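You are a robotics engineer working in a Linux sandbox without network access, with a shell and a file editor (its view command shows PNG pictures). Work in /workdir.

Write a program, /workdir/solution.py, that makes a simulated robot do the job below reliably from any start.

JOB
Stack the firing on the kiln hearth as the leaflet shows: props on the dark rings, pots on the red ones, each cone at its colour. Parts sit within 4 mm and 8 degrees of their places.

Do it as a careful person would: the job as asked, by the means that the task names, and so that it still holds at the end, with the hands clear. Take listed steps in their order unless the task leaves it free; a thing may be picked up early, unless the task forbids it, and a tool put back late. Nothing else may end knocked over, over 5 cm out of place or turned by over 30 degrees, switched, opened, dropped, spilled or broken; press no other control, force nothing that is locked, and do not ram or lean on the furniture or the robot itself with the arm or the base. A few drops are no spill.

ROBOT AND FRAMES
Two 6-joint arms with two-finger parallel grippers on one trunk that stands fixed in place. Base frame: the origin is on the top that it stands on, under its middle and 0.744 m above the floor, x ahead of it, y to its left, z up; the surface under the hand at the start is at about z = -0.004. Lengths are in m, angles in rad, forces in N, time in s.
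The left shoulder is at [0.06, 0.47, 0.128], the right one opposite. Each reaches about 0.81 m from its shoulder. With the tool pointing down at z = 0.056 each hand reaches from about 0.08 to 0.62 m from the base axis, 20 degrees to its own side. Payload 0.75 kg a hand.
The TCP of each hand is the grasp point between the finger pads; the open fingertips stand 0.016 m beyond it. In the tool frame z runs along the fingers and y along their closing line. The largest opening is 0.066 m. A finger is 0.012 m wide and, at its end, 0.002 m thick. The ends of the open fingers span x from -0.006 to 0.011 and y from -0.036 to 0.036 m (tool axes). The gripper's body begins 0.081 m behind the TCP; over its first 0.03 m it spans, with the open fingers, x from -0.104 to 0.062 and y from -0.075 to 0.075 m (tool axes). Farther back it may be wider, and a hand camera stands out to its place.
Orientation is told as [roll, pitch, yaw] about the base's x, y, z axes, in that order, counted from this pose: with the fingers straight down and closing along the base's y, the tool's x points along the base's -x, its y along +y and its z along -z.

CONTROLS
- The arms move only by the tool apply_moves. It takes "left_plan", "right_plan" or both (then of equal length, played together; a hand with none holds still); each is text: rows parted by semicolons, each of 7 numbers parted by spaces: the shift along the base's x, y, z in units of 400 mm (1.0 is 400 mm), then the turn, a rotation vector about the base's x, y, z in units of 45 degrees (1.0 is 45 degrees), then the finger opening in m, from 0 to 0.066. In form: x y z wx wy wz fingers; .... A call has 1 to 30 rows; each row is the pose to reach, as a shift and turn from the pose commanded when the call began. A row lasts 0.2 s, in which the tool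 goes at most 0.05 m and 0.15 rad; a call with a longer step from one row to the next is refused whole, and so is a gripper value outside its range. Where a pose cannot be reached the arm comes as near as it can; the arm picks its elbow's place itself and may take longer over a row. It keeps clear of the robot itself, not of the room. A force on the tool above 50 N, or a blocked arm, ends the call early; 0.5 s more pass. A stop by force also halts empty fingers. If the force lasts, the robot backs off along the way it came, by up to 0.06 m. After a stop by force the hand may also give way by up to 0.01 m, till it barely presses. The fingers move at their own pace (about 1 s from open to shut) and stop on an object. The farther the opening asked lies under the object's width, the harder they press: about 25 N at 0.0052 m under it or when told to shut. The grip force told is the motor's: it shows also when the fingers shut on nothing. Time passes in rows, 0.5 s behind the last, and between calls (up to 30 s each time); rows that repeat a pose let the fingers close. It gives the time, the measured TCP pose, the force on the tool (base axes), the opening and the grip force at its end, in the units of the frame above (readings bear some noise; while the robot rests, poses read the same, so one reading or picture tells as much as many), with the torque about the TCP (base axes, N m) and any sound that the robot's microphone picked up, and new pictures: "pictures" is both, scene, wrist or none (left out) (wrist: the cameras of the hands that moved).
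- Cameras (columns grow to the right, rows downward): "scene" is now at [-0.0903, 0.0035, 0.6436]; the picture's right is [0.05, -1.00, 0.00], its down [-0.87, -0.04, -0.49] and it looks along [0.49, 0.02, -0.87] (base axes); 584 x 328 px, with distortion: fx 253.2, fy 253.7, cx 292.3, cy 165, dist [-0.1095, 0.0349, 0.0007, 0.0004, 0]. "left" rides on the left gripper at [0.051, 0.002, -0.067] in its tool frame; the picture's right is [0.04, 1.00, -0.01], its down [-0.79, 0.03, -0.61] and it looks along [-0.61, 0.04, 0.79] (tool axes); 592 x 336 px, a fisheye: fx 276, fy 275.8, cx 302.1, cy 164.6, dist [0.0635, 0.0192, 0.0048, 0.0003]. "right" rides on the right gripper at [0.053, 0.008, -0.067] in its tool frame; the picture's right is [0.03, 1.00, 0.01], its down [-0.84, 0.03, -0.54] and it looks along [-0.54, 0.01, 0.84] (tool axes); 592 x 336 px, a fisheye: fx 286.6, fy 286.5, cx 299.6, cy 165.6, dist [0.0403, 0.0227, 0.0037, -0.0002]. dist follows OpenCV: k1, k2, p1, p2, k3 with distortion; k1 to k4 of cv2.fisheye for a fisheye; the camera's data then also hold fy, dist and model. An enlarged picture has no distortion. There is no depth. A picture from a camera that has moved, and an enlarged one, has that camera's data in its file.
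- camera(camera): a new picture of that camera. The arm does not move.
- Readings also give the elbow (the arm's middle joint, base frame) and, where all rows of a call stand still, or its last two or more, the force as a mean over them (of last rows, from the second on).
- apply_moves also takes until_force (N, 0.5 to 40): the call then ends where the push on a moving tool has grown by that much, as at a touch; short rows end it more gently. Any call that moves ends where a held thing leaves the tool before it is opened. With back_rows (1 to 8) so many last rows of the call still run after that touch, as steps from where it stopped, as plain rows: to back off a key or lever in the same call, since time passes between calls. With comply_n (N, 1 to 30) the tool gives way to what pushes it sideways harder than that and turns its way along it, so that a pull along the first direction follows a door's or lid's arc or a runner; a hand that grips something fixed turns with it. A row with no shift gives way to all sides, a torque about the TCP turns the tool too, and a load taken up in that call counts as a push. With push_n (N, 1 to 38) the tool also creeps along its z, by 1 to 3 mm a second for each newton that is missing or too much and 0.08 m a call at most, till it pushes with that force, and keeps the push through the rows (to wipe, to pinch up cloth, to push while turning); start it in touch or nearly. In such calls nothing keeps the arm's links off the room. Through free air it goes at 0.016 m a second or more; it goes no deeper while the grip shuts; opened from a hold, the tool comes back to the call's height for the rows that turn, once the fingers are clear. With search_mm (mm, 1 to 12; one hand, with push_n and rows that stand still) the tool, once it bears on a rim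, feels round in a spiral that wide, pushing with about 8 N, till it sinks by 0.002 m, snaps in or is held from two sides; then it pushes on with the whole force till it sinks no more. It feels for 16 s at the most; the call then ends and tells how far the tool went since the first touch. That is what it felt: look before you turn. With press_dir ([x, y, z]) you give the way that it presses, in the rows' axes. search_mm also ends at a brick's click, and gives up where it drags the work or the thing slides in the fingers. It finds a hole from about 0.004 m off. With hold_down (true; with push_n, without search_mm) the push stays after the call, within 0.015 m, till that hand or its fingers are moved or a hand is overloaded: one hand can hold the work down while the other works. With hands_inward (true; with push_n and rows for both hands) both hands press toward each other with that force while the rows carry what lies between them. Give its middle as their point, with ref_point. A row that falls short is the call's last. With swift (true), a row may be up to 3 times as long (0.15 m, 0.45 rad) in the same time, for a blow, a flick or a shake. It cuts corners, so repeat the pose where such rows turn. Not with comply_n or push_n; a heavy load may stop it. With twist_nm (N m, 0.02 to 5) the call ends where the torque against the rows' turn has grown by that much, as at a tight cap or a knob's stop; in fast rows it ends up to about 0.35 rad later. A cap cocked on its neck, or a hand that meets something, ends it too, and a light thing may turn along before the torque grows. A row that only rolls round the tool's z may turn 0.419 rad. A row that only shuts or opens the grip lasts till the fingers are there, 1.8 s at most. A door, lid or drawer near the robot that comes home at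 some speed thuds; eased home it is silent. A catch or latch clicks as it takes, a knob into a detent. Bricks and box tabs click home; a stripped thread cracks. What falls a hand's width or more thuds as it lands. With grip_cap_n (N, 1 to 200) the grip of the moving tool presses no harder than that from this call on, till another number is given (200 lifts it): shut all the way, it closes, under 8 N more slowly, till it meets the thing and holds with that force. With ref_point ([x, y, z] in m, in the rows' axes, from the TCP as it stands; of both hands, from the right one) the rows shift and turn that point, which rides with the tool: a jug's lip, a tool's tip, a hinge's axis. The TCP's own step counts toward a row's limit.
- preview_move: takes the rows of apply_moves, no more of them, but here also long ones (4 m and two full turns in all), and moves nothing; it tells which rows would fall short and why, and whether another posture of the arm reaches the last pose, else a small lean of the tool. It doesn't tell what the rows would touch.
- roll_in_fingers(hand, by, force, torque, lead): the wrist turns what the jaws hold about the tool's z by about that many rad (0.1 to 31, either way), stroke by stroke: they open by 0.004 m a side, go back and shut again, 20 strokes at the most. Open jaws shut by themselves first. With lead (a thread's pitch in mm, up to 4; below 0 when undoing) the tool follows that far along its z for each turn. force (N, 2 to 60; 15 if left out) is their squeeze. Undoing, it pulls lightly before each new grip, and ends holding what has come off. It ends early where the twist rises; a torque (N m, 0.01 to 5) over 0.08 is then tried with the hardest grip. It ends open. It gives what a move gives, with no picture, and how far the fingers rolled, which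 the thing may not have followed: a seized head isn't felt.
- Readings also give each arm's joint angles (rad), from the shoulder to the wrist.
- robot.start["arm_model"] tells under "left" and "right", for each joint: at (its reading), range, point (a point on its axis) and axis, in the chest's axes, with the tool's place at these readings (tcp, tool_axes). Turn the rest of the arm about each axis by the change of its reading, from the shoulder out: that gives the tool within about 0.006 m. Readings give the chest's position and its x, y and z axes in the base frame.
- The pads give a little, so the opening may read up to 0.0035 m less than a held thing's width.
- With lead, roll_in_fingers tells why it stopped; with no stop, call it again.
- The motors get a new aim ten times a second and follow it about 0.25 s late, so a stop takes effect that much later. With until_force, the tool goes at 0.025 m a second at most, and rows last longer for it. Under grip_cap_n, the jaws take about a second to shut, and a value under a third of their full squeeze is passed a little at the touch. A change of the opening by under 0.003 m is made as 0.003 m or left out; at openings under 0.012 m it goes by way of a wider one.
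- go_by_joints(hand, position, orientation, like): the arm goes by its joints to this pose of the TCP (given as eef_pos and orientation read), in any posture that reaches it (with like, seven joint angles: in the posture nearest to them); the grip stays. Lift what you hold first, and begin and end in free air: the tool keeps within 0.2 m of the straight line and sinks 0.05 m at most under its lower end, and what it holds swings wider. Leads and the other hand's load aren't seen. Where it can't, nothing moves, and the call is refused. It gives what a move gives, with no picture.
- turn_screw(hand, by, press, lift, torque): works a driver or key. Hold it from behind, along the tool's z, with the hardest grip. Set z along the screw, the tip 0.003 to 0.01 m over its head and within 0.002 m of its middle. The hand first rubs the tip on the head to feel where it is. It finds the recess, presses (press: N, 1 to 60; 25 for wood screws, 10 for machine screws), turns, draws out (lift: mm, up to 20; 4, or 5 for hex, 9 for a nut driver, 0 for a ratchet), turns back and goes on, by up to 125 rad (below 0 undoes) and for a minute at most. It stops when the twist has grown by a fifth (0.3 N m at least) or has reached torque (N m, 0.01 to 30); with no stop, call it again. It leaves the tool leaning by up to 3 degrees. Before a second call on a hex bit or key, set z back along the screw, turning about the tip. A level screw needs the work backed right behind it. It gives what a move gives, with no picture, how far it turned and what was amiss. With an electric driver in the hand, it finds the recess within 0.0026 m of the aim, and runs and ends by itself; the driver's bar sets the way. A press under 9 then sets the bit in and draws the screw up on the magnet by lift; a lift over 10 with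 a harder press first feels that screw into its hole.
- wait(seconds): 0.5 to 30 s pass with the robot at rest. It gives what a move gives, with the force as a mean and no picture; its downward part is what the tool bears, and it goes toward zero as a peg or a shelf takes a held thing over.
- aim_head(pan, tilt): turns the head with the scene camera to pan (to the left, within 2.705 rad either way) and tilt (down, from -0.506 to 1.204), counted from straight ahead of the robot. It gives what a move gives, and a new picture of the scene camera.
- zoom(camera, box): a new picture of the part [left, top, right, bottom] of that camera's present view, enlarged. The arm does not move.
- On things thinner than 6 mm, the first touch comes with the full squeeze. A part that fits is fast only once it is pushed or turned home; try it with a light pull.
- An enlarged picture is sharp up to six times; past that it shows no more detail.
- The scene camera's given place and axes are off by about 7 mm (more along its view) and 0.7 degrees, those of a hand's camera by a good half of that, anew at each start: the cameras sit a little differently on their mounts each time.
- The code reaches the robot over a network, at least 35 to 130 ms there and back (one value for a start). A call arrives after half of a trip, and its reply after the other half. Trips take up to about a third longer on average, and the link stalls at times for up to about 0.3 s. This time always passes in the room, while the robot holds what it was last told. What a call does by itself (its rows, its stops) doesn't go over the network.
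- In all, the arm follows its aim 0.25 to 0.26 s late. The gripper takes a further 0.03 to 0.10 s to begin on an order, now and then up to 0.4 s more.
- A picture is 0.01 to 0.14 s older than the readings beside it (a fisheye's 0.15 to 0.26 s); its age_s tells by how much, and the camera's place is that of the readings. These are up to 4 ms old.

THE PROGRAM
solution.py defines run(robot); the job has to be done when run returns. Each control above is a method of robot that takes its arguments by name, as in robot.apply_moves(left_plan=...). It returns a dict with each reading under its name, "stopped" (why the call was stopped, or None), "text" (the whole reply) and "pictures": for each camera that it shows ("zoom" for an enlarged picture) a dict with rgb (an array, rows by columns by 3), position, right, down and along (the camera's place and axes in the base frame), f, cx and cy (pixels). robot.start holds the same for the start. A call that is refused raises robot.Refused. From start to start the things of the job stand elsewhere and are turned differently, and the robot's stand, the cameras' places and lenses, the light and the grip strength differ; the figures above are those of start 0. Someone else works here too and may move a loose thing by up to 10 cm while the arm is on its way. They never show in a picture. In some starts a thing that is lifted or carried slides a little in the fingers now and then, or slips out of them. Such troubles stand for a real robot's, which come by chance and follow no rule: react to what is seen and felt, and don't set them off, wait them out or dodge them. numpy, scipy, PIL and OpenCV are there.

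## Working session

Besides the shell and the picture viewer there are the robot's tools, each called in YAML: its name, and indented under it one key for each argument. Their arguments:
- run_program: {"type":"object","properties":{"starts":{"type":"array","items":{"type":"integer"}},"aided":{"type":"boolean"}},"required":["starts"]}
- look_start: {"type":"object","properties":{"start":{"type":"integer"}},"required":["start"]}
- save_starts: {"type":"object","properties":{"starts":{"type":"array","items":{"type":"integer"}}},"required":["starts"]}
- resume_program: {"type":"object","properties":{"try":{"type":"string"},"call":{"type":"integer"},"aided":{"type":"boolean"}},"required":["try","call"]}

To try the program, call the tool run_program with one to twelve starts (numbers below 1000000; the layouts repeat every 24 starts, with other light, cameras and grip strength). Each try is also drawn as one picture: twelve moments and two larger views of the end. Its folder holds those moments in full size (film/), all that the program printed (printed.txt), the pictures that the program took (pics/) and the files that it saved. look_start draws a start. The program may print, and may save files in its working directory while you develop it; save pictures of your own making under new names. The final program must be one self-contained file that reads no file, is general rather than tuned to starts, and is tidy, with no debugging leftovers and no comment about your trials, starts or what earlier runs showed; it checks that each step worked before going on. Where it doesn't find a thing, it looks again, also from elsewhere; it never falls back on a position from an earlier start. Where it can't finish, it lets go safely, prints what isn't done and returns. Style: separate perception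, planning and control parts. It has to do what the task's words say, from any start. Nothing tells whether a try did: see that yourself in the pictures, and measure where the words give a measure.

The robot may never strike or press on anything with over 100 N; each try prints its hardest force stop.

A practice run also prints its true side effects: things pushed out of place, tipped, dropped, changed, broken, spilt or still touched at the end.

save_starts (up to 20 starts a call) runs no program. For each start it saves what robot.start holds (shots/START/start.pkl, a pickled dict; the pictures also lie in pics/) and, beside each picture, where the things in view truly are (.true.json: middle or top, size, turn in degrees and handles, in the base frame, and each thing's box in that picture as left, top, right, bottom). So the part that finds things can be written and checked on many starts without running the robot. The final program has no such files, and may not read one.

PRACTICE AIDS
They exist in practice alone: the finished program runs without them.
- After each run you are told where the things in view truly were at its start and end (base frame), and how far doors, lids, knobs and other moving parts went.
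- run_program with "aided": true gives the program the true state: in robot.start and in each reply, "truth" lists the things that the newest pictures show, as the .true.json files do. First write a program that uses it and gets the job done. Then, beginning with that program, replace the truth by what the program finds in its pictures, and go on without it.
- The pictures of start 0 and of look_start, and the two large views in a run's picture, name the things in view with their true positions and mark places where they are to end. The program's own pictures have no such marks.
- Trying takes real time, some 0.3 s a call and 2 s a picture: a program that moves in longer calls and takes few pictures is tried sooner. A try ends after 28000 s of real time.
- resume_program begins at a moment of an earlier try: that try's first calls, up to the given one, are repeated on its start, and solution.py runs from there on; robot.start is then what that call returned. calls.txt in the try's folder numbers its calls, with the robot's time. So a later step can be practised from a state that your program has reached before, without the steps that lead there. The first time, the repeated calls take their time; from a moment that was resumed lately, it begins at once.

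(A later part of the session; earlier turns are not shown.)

```bash
cd /workdir; cat src/20_vision.py src/21_finding.py src/22_world.py
```

```text
# ======================================================================================
# Perception: pictures, and shapes fitted to their edges
# ======================================================================================

def colour_features(rgb):
    """Log brightness and two colour differences, which shadows hardly change."""
    log = np.log(np.asarray(rgb, np.float32) + 14)
    return log @ np.float32([[0.3, 1, 0.5], [0.55, -1, 0.5], [0.15, 0, -1]])


class View:
    """A picture without distortion, and the pose of its camera (x right, y down, z ahead)."""

    def __init__(self, rgb, focal, centre, camera):
        self.rgb, self.focal, self.centre, self.camera = rgb, focal, np.array(centre), camera
        self.size = np.array(rgb.shape[1::-1])
        self.features = colour_features(rgb)
        self.smooth = cv2.GaussianBlur(rgb.astype(np.float32), (0, 0), 0.7)
        self.edge_maps = {}

    def edges(self, shrink):
        if shrink not in self.edge_maps:
            self.edge_maps[shrink] = EdgeMap(self.features, shrink)
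        return self.edge_maps[shrink]

    def pixels(self, local):
        """Where points, given in the camera's frame, appear."""
        return local[..., :2] / np.maximum(local[..., 2:], 1e-4) * self.focal + self.centre

    def project(self, points):
        return self.pixels(apply(inverse(self.camera), points))

    def contains(self, pixels, border=2):
        return ((pixels >= border) & (pixels <= self.size - 1 - border)).all(-1)

    def on_level(self, pixels, z):
        """The points at a height that pixels show."""
        rays = (pixels - self.centre) / self.focal @ self.camera[:3, :2].T + self.camera[:3, 2]
        return self.camera[:3, 3] + rays * (z - self.camera[2, 3]) / rays[..., 2:]

    def sample(self, pixels):
        grid = np.float32(pixels).reshape(len(pixels), -1, 2)
        values = cv2.remap(self.smooth, grid, None, cv2.INTER_LINEAR, borderMode=cv2.BORDER_REPLICATE)
        return values.reshape(pixels.shape[:-1] + (3,))


def hidden(points, shape, placement, slack=0.8 * MM):
    """Which points lie behind a shape; points and placement are in the camera's frame."""
    result = np.zeros(len(points), bool)
    middle = apply(placement, shape.middle)
    near = np.flatnonzero(length(np.cross(unit(points), middle)) < 1.1 * shape.extent)
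    if len(near) == 0:
        return result
    a, b, c = np.moveaxis(apply(placement, shape.triangles), 1, 0)
    normals = np.cross(b - a, c - a)
    offsets = (normals * a).sum(1)
    front = offsets < 0
    a, b, c, normals, offsets = a[front], b[front], c[front], normals[front], offsets[front]
    rays = points[near] * (1 - slack / length(points[near]))[:, None]
    inside = rays @ normals.T < offsets
    for start, end in ((a, b), (b, c), (c, a)):
        inside &= rays @ np.cross(start, end).T <= 0
    result[near] = inside.any(1)
    return result


class Outline:
    """The edge samples of a shape that a view should show, and where it does show them."""

    def __init__(self, view, shape, placement, screens=(), limit=320):
        """placement, and the (shape, placement) pairs in screens, are in the camera's frame."""
        chosen = shape.outline(inverse(placement)[:3, 3])
        everything = max(len(chosen), 1)
        local = apply(placement, shape.points[chosen])
        chosen = chosen[(local[:, 2] > 0.01) & view.contains(view.pixels(local))]
        in_frame = len(chosen) / everything
        if len(chosen) > limit:
            chosen = chosen[np.linspace(0, len(chosen) - 1, limit).astype(int)]
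        chosen = chosen[~hidden(apply(placement, shape.points[chosen]), shape, placement)]
        unscreened = max(len(chosen), 1)
        for screen in screens:
            chosen = chosen[~hidden(apply(placement, shape.points[chosen]), *screen)]
        self.view, self.points = view, shape.points[chosen]
        self.exposure = in_frame * len(chosen) / unscreened
        local = apply(placement, self.points)
        self.expected = view.pixels(local)
        tangents = shape.tangents[chosen]
        self.along = unit(view.pixels(apply(placement, self.points + 0.1 * MM * tangents)) - self.expected)
        self.across = self.along[:, ::-1] * [1, -1]
        breadth = np.cross(tangents, shape.normals[chosen, 0]) * shape.widths[chosen, None]
        beside = view.pixels(apply(placement, self.points + breadth)) - self.expected
        self.widths = np.abs((beside * self.across).sum(1))
        self.seen, self.weights = self.expected, np.zeros(len(chosen))

    def match(self, reach):
        """Look for each sample's edge or line up to so many pixels to either side."""
        if len(self.points) == 0:
            return self
        step = 0.5 if reach < 8 else 1.0
        is_line = self.widths > 0
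        gaps = np.round(np.where(is_line, np.maximum(1.6, 0.9 * self.widths), 1.0) / step).astype(int)
        span = int(reach / step) + 1
        offsets = np.arange(-span - gaps.max(), span + gaps.max() + 1) * step
        middle = self.expected[:, None] + offsets[:, None] * self.across[:, None]
        profile = sum(self.view.sample(middle + side * self.along[:, None]) for side in (-1.5, 0, 1.5)) / 3
        rows = np.arange(len(profile))[:, None]
        columns = np.arange(2 * span + 1) + gaps.max()
        here, before, after = (profile[rows, columns + side * gaps[:, None]] for side in (0, -1, 1))
        level = here.mean(1, keepdims=True) + 14
        mix = np.float32([[0.3, 1, 0.5], [0.55, -1, 0.5], [0.15, 0, -1]])
        border = length((after - before) / level @ mix)
        ridge = length((after + before - 2 * here) / level @ mix) / 2 - 0.3 * border
        strength = np.where(is_line[:, None], ridge, border)
        left, peak, right = strength[:, :-2], strength[:, 1:-1], strength[:, 2:]
        places = offsets[columns][1:-1]
        merit = np.sqrt(np.clip(peak, 0, 0.4)) * np.exp(-0.7 * (places / reach) ** 2)
        merit *= (peak >= left) & (peak > right)
        best = (rows[:, 0], merit.argmax(1))
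        bend = np.minimum(left[best] - 2 * peak[best] + right[best], -1e-6)
        found = places[best[1]] + step * np.clip(0.5 * (left[best] - right[best]) / bend, -1, 1)
        self.seen = self.expected + found[:, None] * self.across
        self.weights = np.clip((peak[best] - 0.025) / 0.06, 0, 1) * (merit[best] > 0)
        return self

    def misses(self, placement):
        """How far, in pixels, each sample lies from its edge at a placement."""
        return ((self.view.pixels(apply(placement, self.points)) - self.seen) * self.across).sum(1)

    def support(self, placement, tolerance=1.5):
        """The share of the samples that lie on an edge."""
        if len(self.points) < 12:
            return 0.0
        return float(np.mean((np.abs(self.misses(placement)) < tolerance) * np.minimum(2 * self.weights, 1)))


def adjust(outlines, placements, values, spread, softness, rounds=3):
    """Robust least squares for values, whose prior is zero with the given spread.

    placements(values) gives one placement for each outline."""
    values, spread = np.array(values, float), np.asarray(spread, float)
    weights = np.concatenate([outline.weights for outline in outlines])

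    def misses(trial):
        return np.concatenate([o.misses(p) for o, p in zip(outlines, placements(trial))])

    for _ in range(rounds):
        now = misses(values)
        slopes = np.stack([(misses(values + 1e-3 * row) - now) / 1e-3 for row in np.diag(spread)], 1)
        trust = weights / (1 + (now / softness) ** 2) ** 2 / (2 * softness) ** 2
        curvature = slopes.T @ (slopes * trust[:, None]) + np.eye(len(values))
        values -= spread * np.linalg.solve(curvature, slopes.T @ (trust * now) + values / spread)
    return values


def fit(targets, placements, spread, reaches):
    """Fit values so that shapes lie on the edges in views; targets holds (view, shape, screens)."""
    values = np.zeros(len(spread))
    for reach in reaches:
        outlines = [Outline(view, shape, placement, screens).match(reach)
                    for (view, shape, screens), placement in zip(targets, placements(values))]
        values = adjust(outlines, placements, values, spread, max(0.4 * reach, 0.8))
    return values


def merge(views, camera, focal, low, high):
    """Join views taken from one place into that of a camera turned as given."""
    size = tuple(np.round((np.array(high) - low) * focal).astype(int))
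    centre = -np.array(low) * focal
    lens = np.array([[focal, 0, centre[0]], [0, focal, centre[1]], [0, 0, 1]])
    total, share = np.zeros(size[::-1] + (3,), np.float32), np.zeros(size[::-1], np.float32)
    for view in views:
        own = np.array([[view.focal, 0, view.centre[0]], [0, view.focal, view.centre[1]], [0, 0, 1]])
        warp = lens @ camera[:3, :3].T @ view.camera[:3, :3] @ inverse(own)
        ramps = [np.minimum(np.arange(n), np.arange(n)[::-1]) for n in view.size[::-1]]
        weight = cv2.warpPerspective(np.float32(np.outer(*ramps)), warp, size)
        total += weight[..., None] * cv2.warpPerspective(view.rgb, warp, size, flags=cv2.INTER_CUBIC,
                                                         borderMode=cv2.BORDER_REPLICATE)
        share += weight
    return View(np.uint8(total / np.maximum(share, 1e-6)[..., None] + 0.5), focal, centre, camera)


class EdgeMap:
    """A shrunken view's edge strength by direction, for sliding outlines over it."""

    DIRECTIONS = 12

    def __init__(self, features, shrink):
        self.shrink = shrink
        small = cv2.resize(features, None, fx=1 / shrink, fy=1 / shrink, interpolation=cv2.INTER_AREA)
        small = cv2.GaussianBlur(small, (0, 0), 0.6)
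        dx, dy = (cv2.Scharr(small, cv2.CV_32F, *order, scale=1 / 16) for order in ((1, 0), (0, 1)))
        xx, xy, yy = (np.einsum('ijk,ijk->ij', a, b) for a, b in ((dx, dx), (dx, dy), (dy, dy)))
        maps = []
        for angle in np.arange(self.DIRECTIONS) * np.pi / self.DIRECTIONS:
            c, s = float(np.cos(angle)), float(np.sin(angle))
            across = c * c * xx + 2 * c * s * xy + s * s * yy
            strength = np.maximum(np.sqrt(np.abs(across)) - 2.5 * np.sqrt(np.abs(xx + yy - across)) - 0.01, 0)
            strength = cv2.dilate(strength / (strength + 0.07), np.ones((3, 3)))
            maps.append(np.uint8(255 * cv2.GaussianBlur(strength, (0, 0), 0.7)))
        self.maps = np.array(maps)

    def slide(self, outline, reach):
        """The outline's score for every shift up to reach pixels, and those shifts."""
        span = int(np.ceil(reach / self.shrink))
        steps = np.arange(-span, span + 1) * self.shrink
        scores = np.zeros((len(steps), len(steps)), np.float32)
        angles = np.arctan2(outline.across[:, 1], outline.across[:, 0])
        directions = np.round(angles * self.DIRECTIONS / np.pi).astype(int) % self.DIRECTIONS
        corners = np.round((outline.expected + 0.5) / self.shrink - 0.5).astype(int) - span
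        for direction, (u, v) in zip(directions, corners):
            patch = self.maps[direction, max(v, 0):v + len(steps), max(u, 0):u + len(steps)]
            scores[max(-v, 0):, max(-u, 0):][:patch.shape[0], :patch.shape[1]] += patch
        return scores / 255 / max(len(corners), 20), np.dstack(np.meshgrid(steps, steps))
COLOUR_SPREAD = np.float32([0.5, 0.075, 0.12])
LOOKING_DOWN = np.array([[0.0, -1, 0], [-1, 0, 0], [0, 0, -1]])
FOUND = 0.6


def likeness(features, colour):
    """From 1 for the very colour down to 0 for quite another."""
    spread = COLOUR_SPREAD * np.float32([1, 1 + abs(colour[1]), 1 + abs(colour[2])])
    return np.exp(-0.5 * (((features - np.float32(colour)) / spread) ** 2).sum(-1))


def best(things):
    return max(things, key=lambda thing: thing.score)


def overlap(first, second):
    """Whether two finds claim the same room."""
    return any(a.shape.distance(apply(inverse(a.pose), b.middle)) < 5 * MM
               for a, b in ((first, second), (second, first)))


def on_open_table(points):
    """Which points lie over the table, and not over the robot's own feet."""
    x, y = points[..., 0], np.abs(points[..., 1])
    return (x > -0.12) & (x < 0.75) & (y < 0.64) & (np.hypot(x, y) > 0.05) & ((x > 0.13) | (y < 0.36))


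def standing(kind, shape, point, z):
    """Guesses at a thing that stands upright at a point, one for each way it may be turned."""
    count = 1 if kind.round else int(14 + 350 * shape.radius)
    return [Thing(kind, shape, upright(*point[:2], z, 2 * np.pi * i / count)) for i in range(count)]


class Finder:
    """Finds things in one view. white is that camera's colour of the hearth's top, and
    screens are the things that may stand in the way."""

    def __init__(self, view, white=None, screens=()):
        self.view, self.white, self.to_camera = view, white, inverse(view.camera)
        self.screens = [(thing.shape, self.to_camera @ thing.pose) for thing in screens]

    def density(self, thing):
        """Pixels per metre at a thing."""
        return self.view.focal / max(apply(self.to_camera, thing.middle)[2], 0.03)

    def outline(self, thing, limit=320):
        return Outline(self.view, thing.shape, self.to_camera @ thing.pose, self.screens, limit)

    def colour(self, thing, points=None):
        """The median colour features of what shows of a thing, or None."""
        placement = self.to_camera @ thing.pose
        points = apply(placement, thing.shape.skin if points is None else points)
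        points = points[(points[:, 2] > 0.01) & self.view.contains(self.view.pixels(points))]
        for screen in [(thing.shape, placement), *self.screens]:
            points = points[~hidden(points, *screen)]
        u, v = np.round(self.view.pixels(points)).astype(int).T
        return np.median(self.view.features[v, u], 0) if len(points) >= 4 else None

    def scored(self, thing):
        """The thing with a score for how well its edges and its colour agree with the view."""
        tolerance = max(1.0, 0.5 * MM * self.density(thing))
        outline, colour = self.outline(thing).match(1.5 * tolerance + 0.5), self.colour(thing)
        if colour is None:
            return replace(thing, score=0.0)
        agreement = 1.0 if self.white is None else likeness(colour - self.white, thing.kind.colour)
        support = outline.support(self.to_camera @ thing.pose, tolerance)
        return replace(thing, score=support * min(1, 3 * agreement, 3 * outline.exposure))

    def slide(self, thing, reach, grain, free=False):
        """The thing shifted by reach at most to where its edges fit best: at its height,
        or across the line of sight if it is free."""
        density = self.density(thing)
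        edges = self.view.edges(max(1.0, round(2 * grain * density) / 2))
        scores, shifts = edges.slide(self.outline(thing, 130), reach * density)
        peak = np.unravel_index(scores.argmax(), scores.shape)
        if free:
            offset = self.view.camera[:3, :2] @ shifts[peak] / density
        else:
            anchor = thing.pose[:3, 3] if thing.kind is LEAFLET else thing.middle
            offset = self.view.on_level(self.view.project(anchor) + shifts[peak], anchor[2]) - anchor
        return replace(thing, pose=shifted(thing.pose, offset), score=scores[peak])

    def refine(self, thing, reach, depth=3 * MM, slope=0.0, shift=0.02, spin=0.2):
        """The thing fitted to the edges within reach. The other arguments tell how uncertain
        its distance, tilt, place on the level and turn about the vertical are."""
        ray = unit(thing.middle - self.view.camera[:3, 3])
        spin *= not (thing.kind.round and abs(thing.pose[2, 2]) > 0.95)

        def moved(values):
            return thing.moved(np.r_[np.r_[values[:2], 0] + values[2] * ray, values[3:]])

        reaches = np.geomspace(max(reach * self.density(thing), 3), 2, 5)
        values = fit([(self.view, thing.shape, self.screens)], lambda v: [self.to_camera @ moved(v).pose],
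                     np.maximum([shift, shift, depth, slope, slope, spin], 1e-5), reaches)
        return self.scored(moved(values))

    def near(self, guesses, reach, depth=3 * MM, slope=0.0, free=False):
        """The best match for one of several guesses at a thing, each shifted by reach at most."""
        grain = 0.7 * MM + guesses[0].shape.extent / 45
        found = sorted((self.slide(guess, reach, grain, free) for guess in guesses), key=lambda t: -t.score)
        turns = [0] if len(guesses) == 1 or free else np.array([-2, 0, 2]) / (14 + 350 * found[0].shape.radius)
        found = [best(self.slide(thing.moved([0, 0, 0, 0, 0, angle]), 4 * grain, 0.7 * grain, free)
                      for angle in turns) for thing in found[:1 + len(found) // 4][:5]]
        return best(self.refine(thing, 2.5 * grain, depth, slope) for thing in found)

    def shelf(self, guesses, reach):
        """Like near(), for a shelf, which may lie with one end off its rack."""
        found = self.near(guesses, reach, 8 * MM, 0.1)
        level = replace(found, pose=upright(*found.pose[:3, 3], yaw_of(found.pose)))
        tilts = [] if found.score > 0.85 else product((-0.08, 0, 0.08), repeat=2)
        return best([found] + [self.near([level.moved([0, 0, 0, x, y, 0])], 0.01, 8 * MM, 0.1) for x, y in tilts])

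    def seeds(self, kind, level, height, backdrop, count):
        """Points at a height where the picture has a patch of the kind's colour that no
        screen above the level accounts for."""
        small = cv2.resize(self.view.features, None, fx=0.25, fy=0.25, interpolation=cv2.INTER_AREA) - self.white
        own = likeness(small, kind.colour) * (1 - likeness(small, backdrop) ** 2)
        pixels = np.dstack(np.mgrid[:own.shape[0], :own.shape[1]][::-1]) * 4 + 1.5
        places = self.view.on_level(pixels, height)
        own *= on_open_table(places) & (apply(self.to_camera, places)[..., 2] > 0)
        for shape, placement in self.screens:
            corners = apply(placement, shape.hull)
            if corners[:, 2].min() > 0.01 and apply(self.view.camera, corners)[:, 2].max() > level + 3 * MM:
                cv2.fillConvexPoly(own, cv2.convexHull(np.int32(self.view.pixels(corners) / 4)), 0)
        size = 6 * MM * self.view.focal / max(self.view.camera[2, 3] - height, 0.1) / 4
        patches = cv2.GaussianBlur(own, (0, 0), size) - cv2.GaussianBlur(own, (0, 0), 5 * size)
        points = []
        while len(points) < count and patches.max() > 0.06:
            v, u = np.unravel_index(patches.argmax(), patches.shape)
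            cv2.circle(patches, (int(u), int(v)), int(4 * size) + 1, 0, -1)
            points.append(places[v, u])
        return points


def find_hearth(view):
    """The hearth on a table at height zero, and the size of things against their nominal one."""
    sizes = {hearth_shape(scale): scale for scale in (0.89, 0.94, 0.99, 1.04, 1.09)}
    hearth = best(Finder(view).near(standing(HEARTH, shape, (0.36, 0), 0), 0.3, 0.03, 0.02) for shape in sizes)
    eye = view.camera[:3, 3]
    stretch = eye[2] / (eye[2] - hearth.pose[2, 3])
    scale, position = sizes[hearth.shape] * stretch, eye + (hearth.pose[:3, 3] - eye) * stretch
    return Thing(HEARTH, hearth_shape(scale), upright(*position, yaw_of(hearth.pose)), hearth.score), scale


def find_leaflet(view, hearth):
    finder = Finder(view, screens=[hearth])
    x, y, z = hearth.pose[:3, 3]
    shapes, place = [leaflet_shape(width) for width in range(380, 490, 10)], (x + 0.2, y, z)
    for widths, reach in ((shapes[2::3], 0.2), (shapes[2::3], 0.05), (shapes, 0.02)):
        board = best(finder.slide(Thing(LEAFLET, shape, upright(*place, yaw * DEG)), reach, 3 * MM + reach / 50)
                     for shape in widths for yaw in range(-114, -65, 2))
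        place = board.pose[:3, 3]
    return board


def level_camera(view, things):
    """Tilt a view's camera, and shift the things, so that they all stand on one level."""
    centre, start = things[0].middle, view.camera

    def camera(values):
        return nudged(pose(centre), [0, 0, 0, *values[:2], 0]) @ pose(-centre) @ start

    def poses(values):
        return [nudged(thing.pose, [x, y, 0, 0, 0, yaw])
                for thing, (x, y, yaw) in zip(things, values[2:].reshape(-1, 3))]

    spread = [0.02, 0.02] + [value for thing in things for value in (0.01, 0.01, 1e-4 if thing.kind.round else 0.05)]
    values = fit([(view, thing.shape, ()) for thing in things],
                 lambda v: inverse(camera(v)) @ np.array(poses(v)), spread, (6, 4, 3, 2))
    view.camera = camera(values)
    for thing, fitted in zip(things, poses(values)):
        thing.pose = fitted


def locate_camera(view, things, screens, reach):
    """A view's true camera pose from known things that lie up to reach (an angle) off
    in the picture, and the share of their edges that agree with it."""
    edges, trials = view.edges(3), []
    for roll, advance in product(np.linspace(-0.6, 0.6, 9) * reach, np.linspace(-0.12, 0.12, 5) * reach):
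        camera = view.camera @ pose((0, 0, advance), rot_z(roll))
        outlines = [Outline(view, thing.shape, inverse(camera) @ thing.pose, screens, int(1300 * thing.shape.extent))
                    for thing in things[:5]]
        slides = [edges.slide(outline, reach * view.focal) for outline in outlines]
        scores = sum(score * max(len(outline.points), 20) for outline, (score, _) in zip(outlines, slides))
        peak = np.unravel_index(scores.argmax(), scores.shape)
        distance = apply(inverse(camera), things[0].middle)[2]
        trials.append((scores[peak], camera @ pose(np.r_[-slides[0][1][peak] / view.focal * distance, 0])))
    start = max(trials, key=lambda trial: trial[0])[1]

    def placements(values):
        return inverse(nudged(start, values)) @ np.array([thing.pose for thing in things])

    values = fit([(view, thing.shape, screens) for thing in things], placements,
                 [0.02] * 3 + [0.08] * 3, (16, 14, 12, 10, 8, 6, 4, 3, 2))
    outlines = [(Outline(view, thing.shape, placement, screens).match(2.5), placement)
                for thing, placement in zip(things, placements(values))]
    agreeing = sum(outline.support(placement) * len(outline.points) for outline, placement in outlines)
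    return nudged(start, values), agreeing / max(sum(len(outline.points) for outline, _ in outlines), 150)


def locate_mount(view, mount, opening):
    """Where a camera truly sits on its hand, from the fingertips in its view, or None."""
    fingers = np.array([pose((0, side * opening / 2, 0)) for side in SIDES])
    edges, trials = view.edges(2), []
    for advance in np.arange(-10, 11, 2) * MM:
        camera = mount @ pose((0, 0, advance))
        for reach in (0.15, 0.06, 0.03):
            slides = [edges.slide(Outline(view, shape, placement), reach * view.focal)
                      for shape, placement in zip(FINGER_TIPS, inverse(camera) @ fingers)]
            scores = slides[0][0] + slides[1][0]
            peak = np.unravel_index(scores.argmax(), scores.shape)
            camera = camera @ pose(np.r_[-slides[0][1][peak] / view.focal * length(mount[:3, 3]), 0])
        trials.append((scores[peak], camera))
    start = max(trials, key=lambda trial: trial[0])[1]
    values = fit([(view, shape, ()) for shape in FINGER_TIPS], lambda v: inverse(nudged(start, v)) @ fingers,
                 [5 * MM] * 3 + [0.006] * 3, (12, 10, 8, 6, 4, 3, 2))
    support = [Outline(view, shape, placement).match(2.5).support(placement)
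               for shape, placement in zip(FINGER_TIPS, inverse(nudged(start, values)) @ fingers)]
    return nudged(start, values) if min(support) > 0.75 else None
class Trouble(Exception):
    """A step did not work out."""


class World:
    """What is known of the table and of the things on it."""

    def __init__(self, view):
        """Take stock from a view of the whole table; this also corrects the view's camera."""
        self.hearth, self.scale = find_hearth(view)
        if self.hearth.score < FOUND:
            raise Trouble('the hearth is not to be seen')
        level_camera(view, [self.hearth])
        self.shapes = {kind: kind.build(self.scale) for kind in (HEARTH,) + SHELVES + SMALL_KINDS}
        self.white = Finder(view).colour(self.hearth)
        self.backdrop = np.median(view.features[view.rgb.any(-1)], 0) - self.white
        self.leaflet, self.parts = find_leaflet(view, self.hearth), []
        self.discover(view, self.white)
        level_camera(view, [self.hearth] + [part for part in self.parts
                                            if part.kind not in SHELVES and part.score > 0.8])
        self.revise(view, self.white)
        self.discover(view, self.white)

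    @property
    def table(self):
        return self.hearth.pose[2, 3]

    def besides(self, *excluded):
        return [thing for thing in [self.hearth, self.leaflet] + self.parts if thing not in excluded]

    def missing(self):
        """How many parts of each kind are not known."""
        counts = {kind: kind.count - sum(part.kind is kind for part in self.parts) for kind in SHELVES + SMALL_KINDS}
        return {kind: count for kind, count in counts.items() if count > 0}

    def discover(self, view, white, screens=()):
        """Add the missing parts that a view shows."""
        for kind in self.missing():
            if kind in SHELVES:
                guesses = standing(kind, self.shapes[kind], (0.35, 0), self.table + 0.01)
                shelf = Finder(view, white, screens).shelf(guesses, 0.55)
                self.parts += [shelf] if shelf.score > FOUND else []
        finder, finds = Finder(view, white, self.besides() + list(screens)), []
        for kind, count in self.missing().items():
            if kind not in SHELVES:
                finds += self.search(finder, kind, count)
        for find in sorted(finds, key=lambda thing: -thing.score):
            if find.kind in self.missing() and not any(overlap(find, thing) for thing in self.besides()):
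                find = Finder(view, white, self.besides() + list(screens)).refine(find, 2 * MM, 0)
                self.parts += [find] if find.score > FOUND else []

    def search(self, finder, kind, count):
        """Candidates for small parts of one kind."""
        shape, finds = self.shapes[kind], []
        for point in finder.seeds(kind, self.table + shape.height / 2, self.backdrop, 3 * count + 8):
            guesses = standing(kind, shape, point, self.table)
            if not any(overlap(guesses[0], part) for part in self.parts):
                finds.append(finder.near(guesses, shape.extent, 0))
        return [find for find in finds if find.score > 0.4]

    def revise(self, view, white, parts=None):
        """Correct the places of parts from a view, and forget those that are gone."""
        for part in list(self.parts if parts is None else parts):
            finder = Finder(view, white, self.besides(part))
            if finder.outline(part).exposure < 0.45:
                continue
            seen = finder.shelf([part], 8 * MM) if part.kind in SHELVES else best(
                [finder.refine(part, 2 * MM, 0), finder.near([part], 8 * MM, 0)])
            if seen.score > FOUND:
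                part.pose, part.score = seen.pose, seen.score
            else:
                self.parts.remove(part)

    def rescale(self, hearth_pose, scale):
        """Move and stretch everything with the hearth; returns what this does to any pose."""
        stretch, to_hearth = scale / self.scale, inverse(self.hearth.pose)

        def carry(matrix):
            local = to_hearth @ matrix
            return hearth_pose @ pose(local[:3, 3] * stretch, local[:3, :3])

        self.scale, self.shapes = scale, {kind: kind.build(scale) for kind in self.shapes}
        for thing in self.besides():
            thing.pose, thing.shape = carry(thing.pose), self.shapes.get(thing.kind, thing.shape)
        return carry
```

```bash
cd /workdir; sed -i 's/finder.seeds(kind, self.table + shape.height \/ 2,/finder.seeds(kind, self.table, self.table + shape.height \/ 2,/' src/22_world.py; python3 build.py -; cat build.py mont.py dev/t2.py dev/base.py; cd dev; time python3 t2.py 0 1 2 3 4 5 6 7 8 10 11
```

```text
import glob,sys
src='\n\n'.join(open(f).read().rstrip('\n')+'\n' for f in sorted(glob.glob('/workdir/src/*.py')))
open('/workdir/dev/sol.py','w').write(src)
if sys.argv[1:]!=['-']:
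    open('/workdir/solution.py','w').write(src+''.join('\n\n'+open(f).read() for f in sys.argv[1:]))
import sys, cv2, numpy as np
def mont(files, out, cols=2, scale=1.0):
    ims=[cv2.imread(f) if isinstance(f,str) else f for f in files]
    h=max(i.shape[0] for i in ims); w=max(i.shape[1] for i in ims)
    rows=(len(ims)+cols-1)//cols
    M=np.zeros((rows*h,cols*w,3),np.uint8)
    for k,i in enumerate(ims):
        M[(k//cols)*h:(k//cols)*h+i.shape[0],(k%cols)*w:(k%cols)*w+i.shape[1]]=i
    if scale!=1: M=cv2.resize(M,None,fx=scale,fy=scale,interpolation=cv2.INTER_CUBIC if scale>1 else cv2.INTER_AREA)
    cv2.imwrite(out,M)
if __name__=='__main__':
    mont(sys.argv[4:],sys.argv[1],int(sys.argv[2]),float(sys.argv[3]))
from geo import *; import sys,time
sys.path.append('..'); from mont import mont
np.set_printoptions(precision=2,suppress=True,linewidth=200)
def show(M,things,scale=1,screens=(),text=True):
    Ci=inverse(M.camera); it=[(Finder(M,None,[u for u in list(things)+list(screens) if u is not t]).outline(t).match(2.5),Ci@t.pose) for t in things]; im=draw(M,it,scale)
    for t in things:
        if text: cv2.putText(im,'%s %.2f'%(t.kind.name[:7],t.score),tuple(np.clip(M.project(t.middle)*scale+[15,-15],-9999,9999).astype(int)),0,0.6,(255,255,255),1,cv2.LINE_AA)
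    return im
if __name__=='__main__':
  cal=pickle.load(open('cal3.pkl','rb'))
  for s in map(int,sys.argv[1:]):
    log=pickle.load(open(f'/workdir/runs/007_start{s}/log.pkl','rb')); V=[viewof(c) for c in zooms(log,'tile')]; t0=time.time()
    c=V[0].camera[:3,3]; M=merge(V,pose(c,LOOKING_DOWN),750,np.array([c[1]-0.66,c[0]-0.85])/c[2],np.array([c[1]+0.66,c[0]+0.1])/c[2])
    W=World(M); cv2.imwrite(f'/workdir/pics/det{s}.png',show(M,W.besides())[100:]); W.rescale(cal[s]['Q'][0][1],cal[s]['s'])
    err=[min(length(p.pose[:3,3]-T[:3,3]) for n,T in cal[s]['Q']+cal[s]['P'][6:8])*1000 for p in W.parts]
    print(s,'%.1fs'%(time.time()-t0),[k.name for k in W.missing()],'H %.2f L %.2f'%(W.hearth.score,W.leaflet.score),[(t.kind.name,round(float(t.score),2)) for t in sorted(W.parts,key=lambda t:t.score)[:2]],'err',np.sort(err)[[10,-2,-1]])
import numpy as np, pickle, time
from scipy.spatial.transform import Rotation as Rot
R0=np.diag([-1.,1.,-1.])
def Rof(rpy): return Rot.from_euler('xyz',rpy).as_matrix()@R0
class X:
    def __init__(s,robot):
        s.r=robot; s.last=robot.start; s.log=[('start',{},robot.start)]
        s.p={h:np.array(s.last[h+'_eef_pos']) for h in('left','right')}
        s.R={h:Rof([0,0,s.last[h+'_orientation'][2]]) for h in('left','right')}
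        s.o={'left':0.066,'right':0.066}
    def call(s,name,tag=None,**k):
        r=getattr(s.r,name)(**k)
        if 'left_eef_pos' in r: s.last=r
        s.log.append((name,dict(k,tag=tag,cmd={h:(s.p[h].copy(),s.R[h].copy()) for h in s.p},state={a:b for a,b in s.last.items() if a not in('pictures','text','truth','arm_model')}),r))
        return r
    def go(s,h,p=None,rpy=None,o=None,step=0.04,hold=0,tag=None,**k):
        p=s.p[h] if p is None else np.array(p,float); R=s.R[h] if rpy is None else Rof(rpy)
        if o is not None: s.o[h]=o
        d=p-s.p[h]; w=Rot.from_matrix(R@s.R[h].T).as_rotvec()
        n=int(max(1,np.ceil(np.linalg.norm(d)/step),np.ceil(np.linalg.norm(w)/0.14)))
        rows=[np.r_[d*min(i+1,n)/n/0.4,w*min(i+1,n)/n/(np.pi/4),s.o[h]] for i in range(n+hold)]
        s.p[h]=p; s.R[h]=R
        return s.call('apply_moves',tag=tag,**{h+'_plan':';'.join(' '.join('%.6f'%v for v in r) for r in rows)},**k)
    def err(s,h):
        return np.round((np.array(s.last[h+'_eef_pos'])-s.p[h])*1000,1), np.round(np.degrees(Rot.from_matrix(Rof(s.last[h+'_orientation'])@s.R[h].T).as_rotvec()),2)
    def save(s): pickle.dump(s.log,open('log.pkl','wb'))
SH={'left':np.array([0.06,0.47,0.128]),'right':np.array([0.06,-0.47,0.128])}
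SG={'left':np.array([-1,1,1,-1,1,-1.]),'right':np.ones(6)}
def Rz(a): c,s=np.cos(a),np.sin(a); return np.array([[c,-s,0],[s,c,0],[0,0,1]])
def Ry(a): c,s=np.cos(a),np.sin(a); return np.array([[c,0,s],[0,1,0],[-s,0,c]])
UP=np.array([0.05955,0,0.3]); L1=np.linalg.norm(UP); A1=np.arctan2(UP[0],UP[2]); L2=0.3; L3=0.1997
def fk(h,q):
    R=Rz(q[0])@Ry(q[1]); p=SH[h]+R@UP; R=R@Ry(q[2]); p=p+R[:,2]*L2
    R=R@Rz(q[3])@Ry(q[4])@Rz(q[5]); return p+R[:,2]*L3,R
def ik(h,p,R):
    w=p-R[:,2]*L3-SH[h]; d=np.linalg.norm(w); r=np.hypot(w[0],w[1])
    if d>L1+L2-0.004: return None
    q0=np.arctan2(w[1],w[0]); b=np.arccos((d*d-L1*L1-L2*L2)/(2*L1*L2))
    a=np.arctan2(r,w[2])-np.arctan2(L2*np.sin(b),L1+L2*np.cos(b))
    q1=a-A1; q2=b+A1; M=(Rz(q0)@Ry(q1+q2)).T@R
    return np.array([q0,q1,q2,np.arctan2(M[1,2],M[0,2]),np.arccos(M[2,2]),np.arctan2(M[2,1],-M[2,0])])
def qof(r,h): return np.delete(r[h+'_joint angles'],2)*SG[h]
def tool(yaw,lean): return Rz(yaw)@Ry(np.pi-lean)
def go2(s,tg,step=0.04,hold=0,tag=None,nmin=1,**k):
    D={h:(tg[h][0]-s.p[h],Rot.from_matrix(tg[h][1]@s.R[h].T).as_rotvec()) for h in tg}
    n=int(max([nmin]+[max(np.ceil(np.linalg.norm(d)/step),np.ceil(np.linalg.norm(w)/0.14)) for d,w in D.values()]))
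    for h,(d,w) in D.items():
        rows=[np.r_[d*min(i+1,n)/n/0.4,w*min(i+1,n)/n/(np.pi/4),s.o[h]] for i in range(n+hold)]
        s.p[h],s.R[h]=np.array(tg[h][0],float),tg[h][1]
        k[h+'_plan']=';'.join(' '.join('%.6f'%v for v in r) for r in rows)
    return s.call('apply_moves',tag=tag,**k)
import cv2
def distort(c,xy):
    xy=np.asarray(xy,float); k=c['dist']; r2=(xy**2).sum(-1,keepdims=True)
    if c['model']=='fisheye':
        r=np.sqrt(r2)+1e-9; t=np.arctan(r); d=xy*t*(1+k[0]*t**2+k[1]*t**4+k[2]*t**6+k[3]*t**8)/r
    else: d=xy*(1+k[0]*r2+k[1]*r2**2)
    return d*[c['f'],c['fy']]+[c['cx'],c['cy']]
def zbox(c,cx,cy,half):
    (l,a),(r,b),(_,m)=distort(c,[[cx-half,cy],[cx+half,cy],[np.clip(0,cx-half,cx+half),cy]])
    H,W=c['rgb'].shape[:2]; v=np.clip((m+(a if cx<0 else b))/2,6,H-6)
    return [int(max(0,l)),int(v-6),int(min(W,r+1)),int(v+6)]
def zoom_at(x,cam,pts,margin=1.15,tag=None):
    c0=x.r.start['pictures'][cam]
    if cam=='scene': c=x.scene; P=c['position']; R=np.array([c['right'],c['down'],c['along']]).T
    else:
        st=x.r.start; T=Rof(x.last[cam+'_orientation'])@Rof(st[cam+'_orientation']).T
        P=x.last[cam+'_eef_pos']+T@(c0['position']-st[cam+'_eef_pos']); R=T@np.array([c0['right'],c0['down'],c0['along']]).T
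    v=(np.array(pts)-P)@R; n=v[:,:2]/v[:,2:]; lo,hi=n.min(0),n.max(0); m=(lo+hi)/2
    half=max(hi[0]-lo[0],(hi[1]-lo[1])*(584/327 if cam=='scene' else 1))/2*margin
    return x.call('zoom',tag=tag,camera=cam,box=zbox(c0,m[0],m[1],half))
def park(x):
    go2(x,{h:(np.array([x.p[h][0],x.p[h][1],0.28]),tool(0,0.2)) for h in x.p})
    go2(x,{'left':(np.array([0.33,0.5,0.28]),tool(0,0)),'right':(np.array([0.33,-0.5,0.28]),tool(0,0))})
    x.call('aim_head',pan=0.0,tilt=1.08); x.scene=x.call('camera',camera='scene')['pictures']['scene']
def survey(x):
    for cy in(-0.36,0.0,0.34):
        for cx in (-0.55,0,0.55):
            x.call('zoom',tag='tile',camera='scene',box=zbox(x.scene,cx,cy,0.34))
0 11.8s ['tall prop'] H 1.00 L 0.88 [('lid', 0.82), ('short prop', 0.82)] err [0.33 0.58 0.96]
1 12.0s [] H 1.00 L 0.91 [('yellow cone', 0.78), ('orange cone', 0.8)] err [0.29 1.58 1.99]
2 12.0s [] H 1.00 L 0.85 [('lid', 0.89), ('tall prop', 0.92)] err [0.31 0.85 1.58]
3 12.1s [] H 1.00 L 0.87 [('lid', 0.78), ('short prop', 0.81)] err [0.49 0.9  1.41]
4 11.5s [] H 1.00 L 0.87 [('vase', 0.92), ('yellow cone', 0.92)] err [0.18 2.4  3.2 ]
5 12.3s [] H 1.00 L 0.88 [('yellow cone', 0.75), ('lid', 0.82)] err [0.34 1.1  2.14]
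6 12.0s [] H 1.00 L 0.89 [('lid', 0.81), ('tall prop', 0.87)] err [0.28 2.16 3.17]
7 12.2s [] H 1.00 L 0.89 [('orange cone', 0.77), ('vase', 0.78)] err [0.25 0.69 1.27]
8 13.0s [] H 1.00 L 0.89 [('short prop', 0.82), ('lid', 0.83)] err [0.25 0.42 1.12]
10 12.9s [] H 1.00 L 0.87 [('lid', 0.87), ('short prop', 0.87)] err [0.24 1.55 1.56]
11 12.6s [] H 1.00 L 0.87 [('lid', 0.83), ('tall prop', 0.89)] err [0.23 2.72 2.88]
real	2m15.139s
user	2m23.870s
sys	0m0.673s
```

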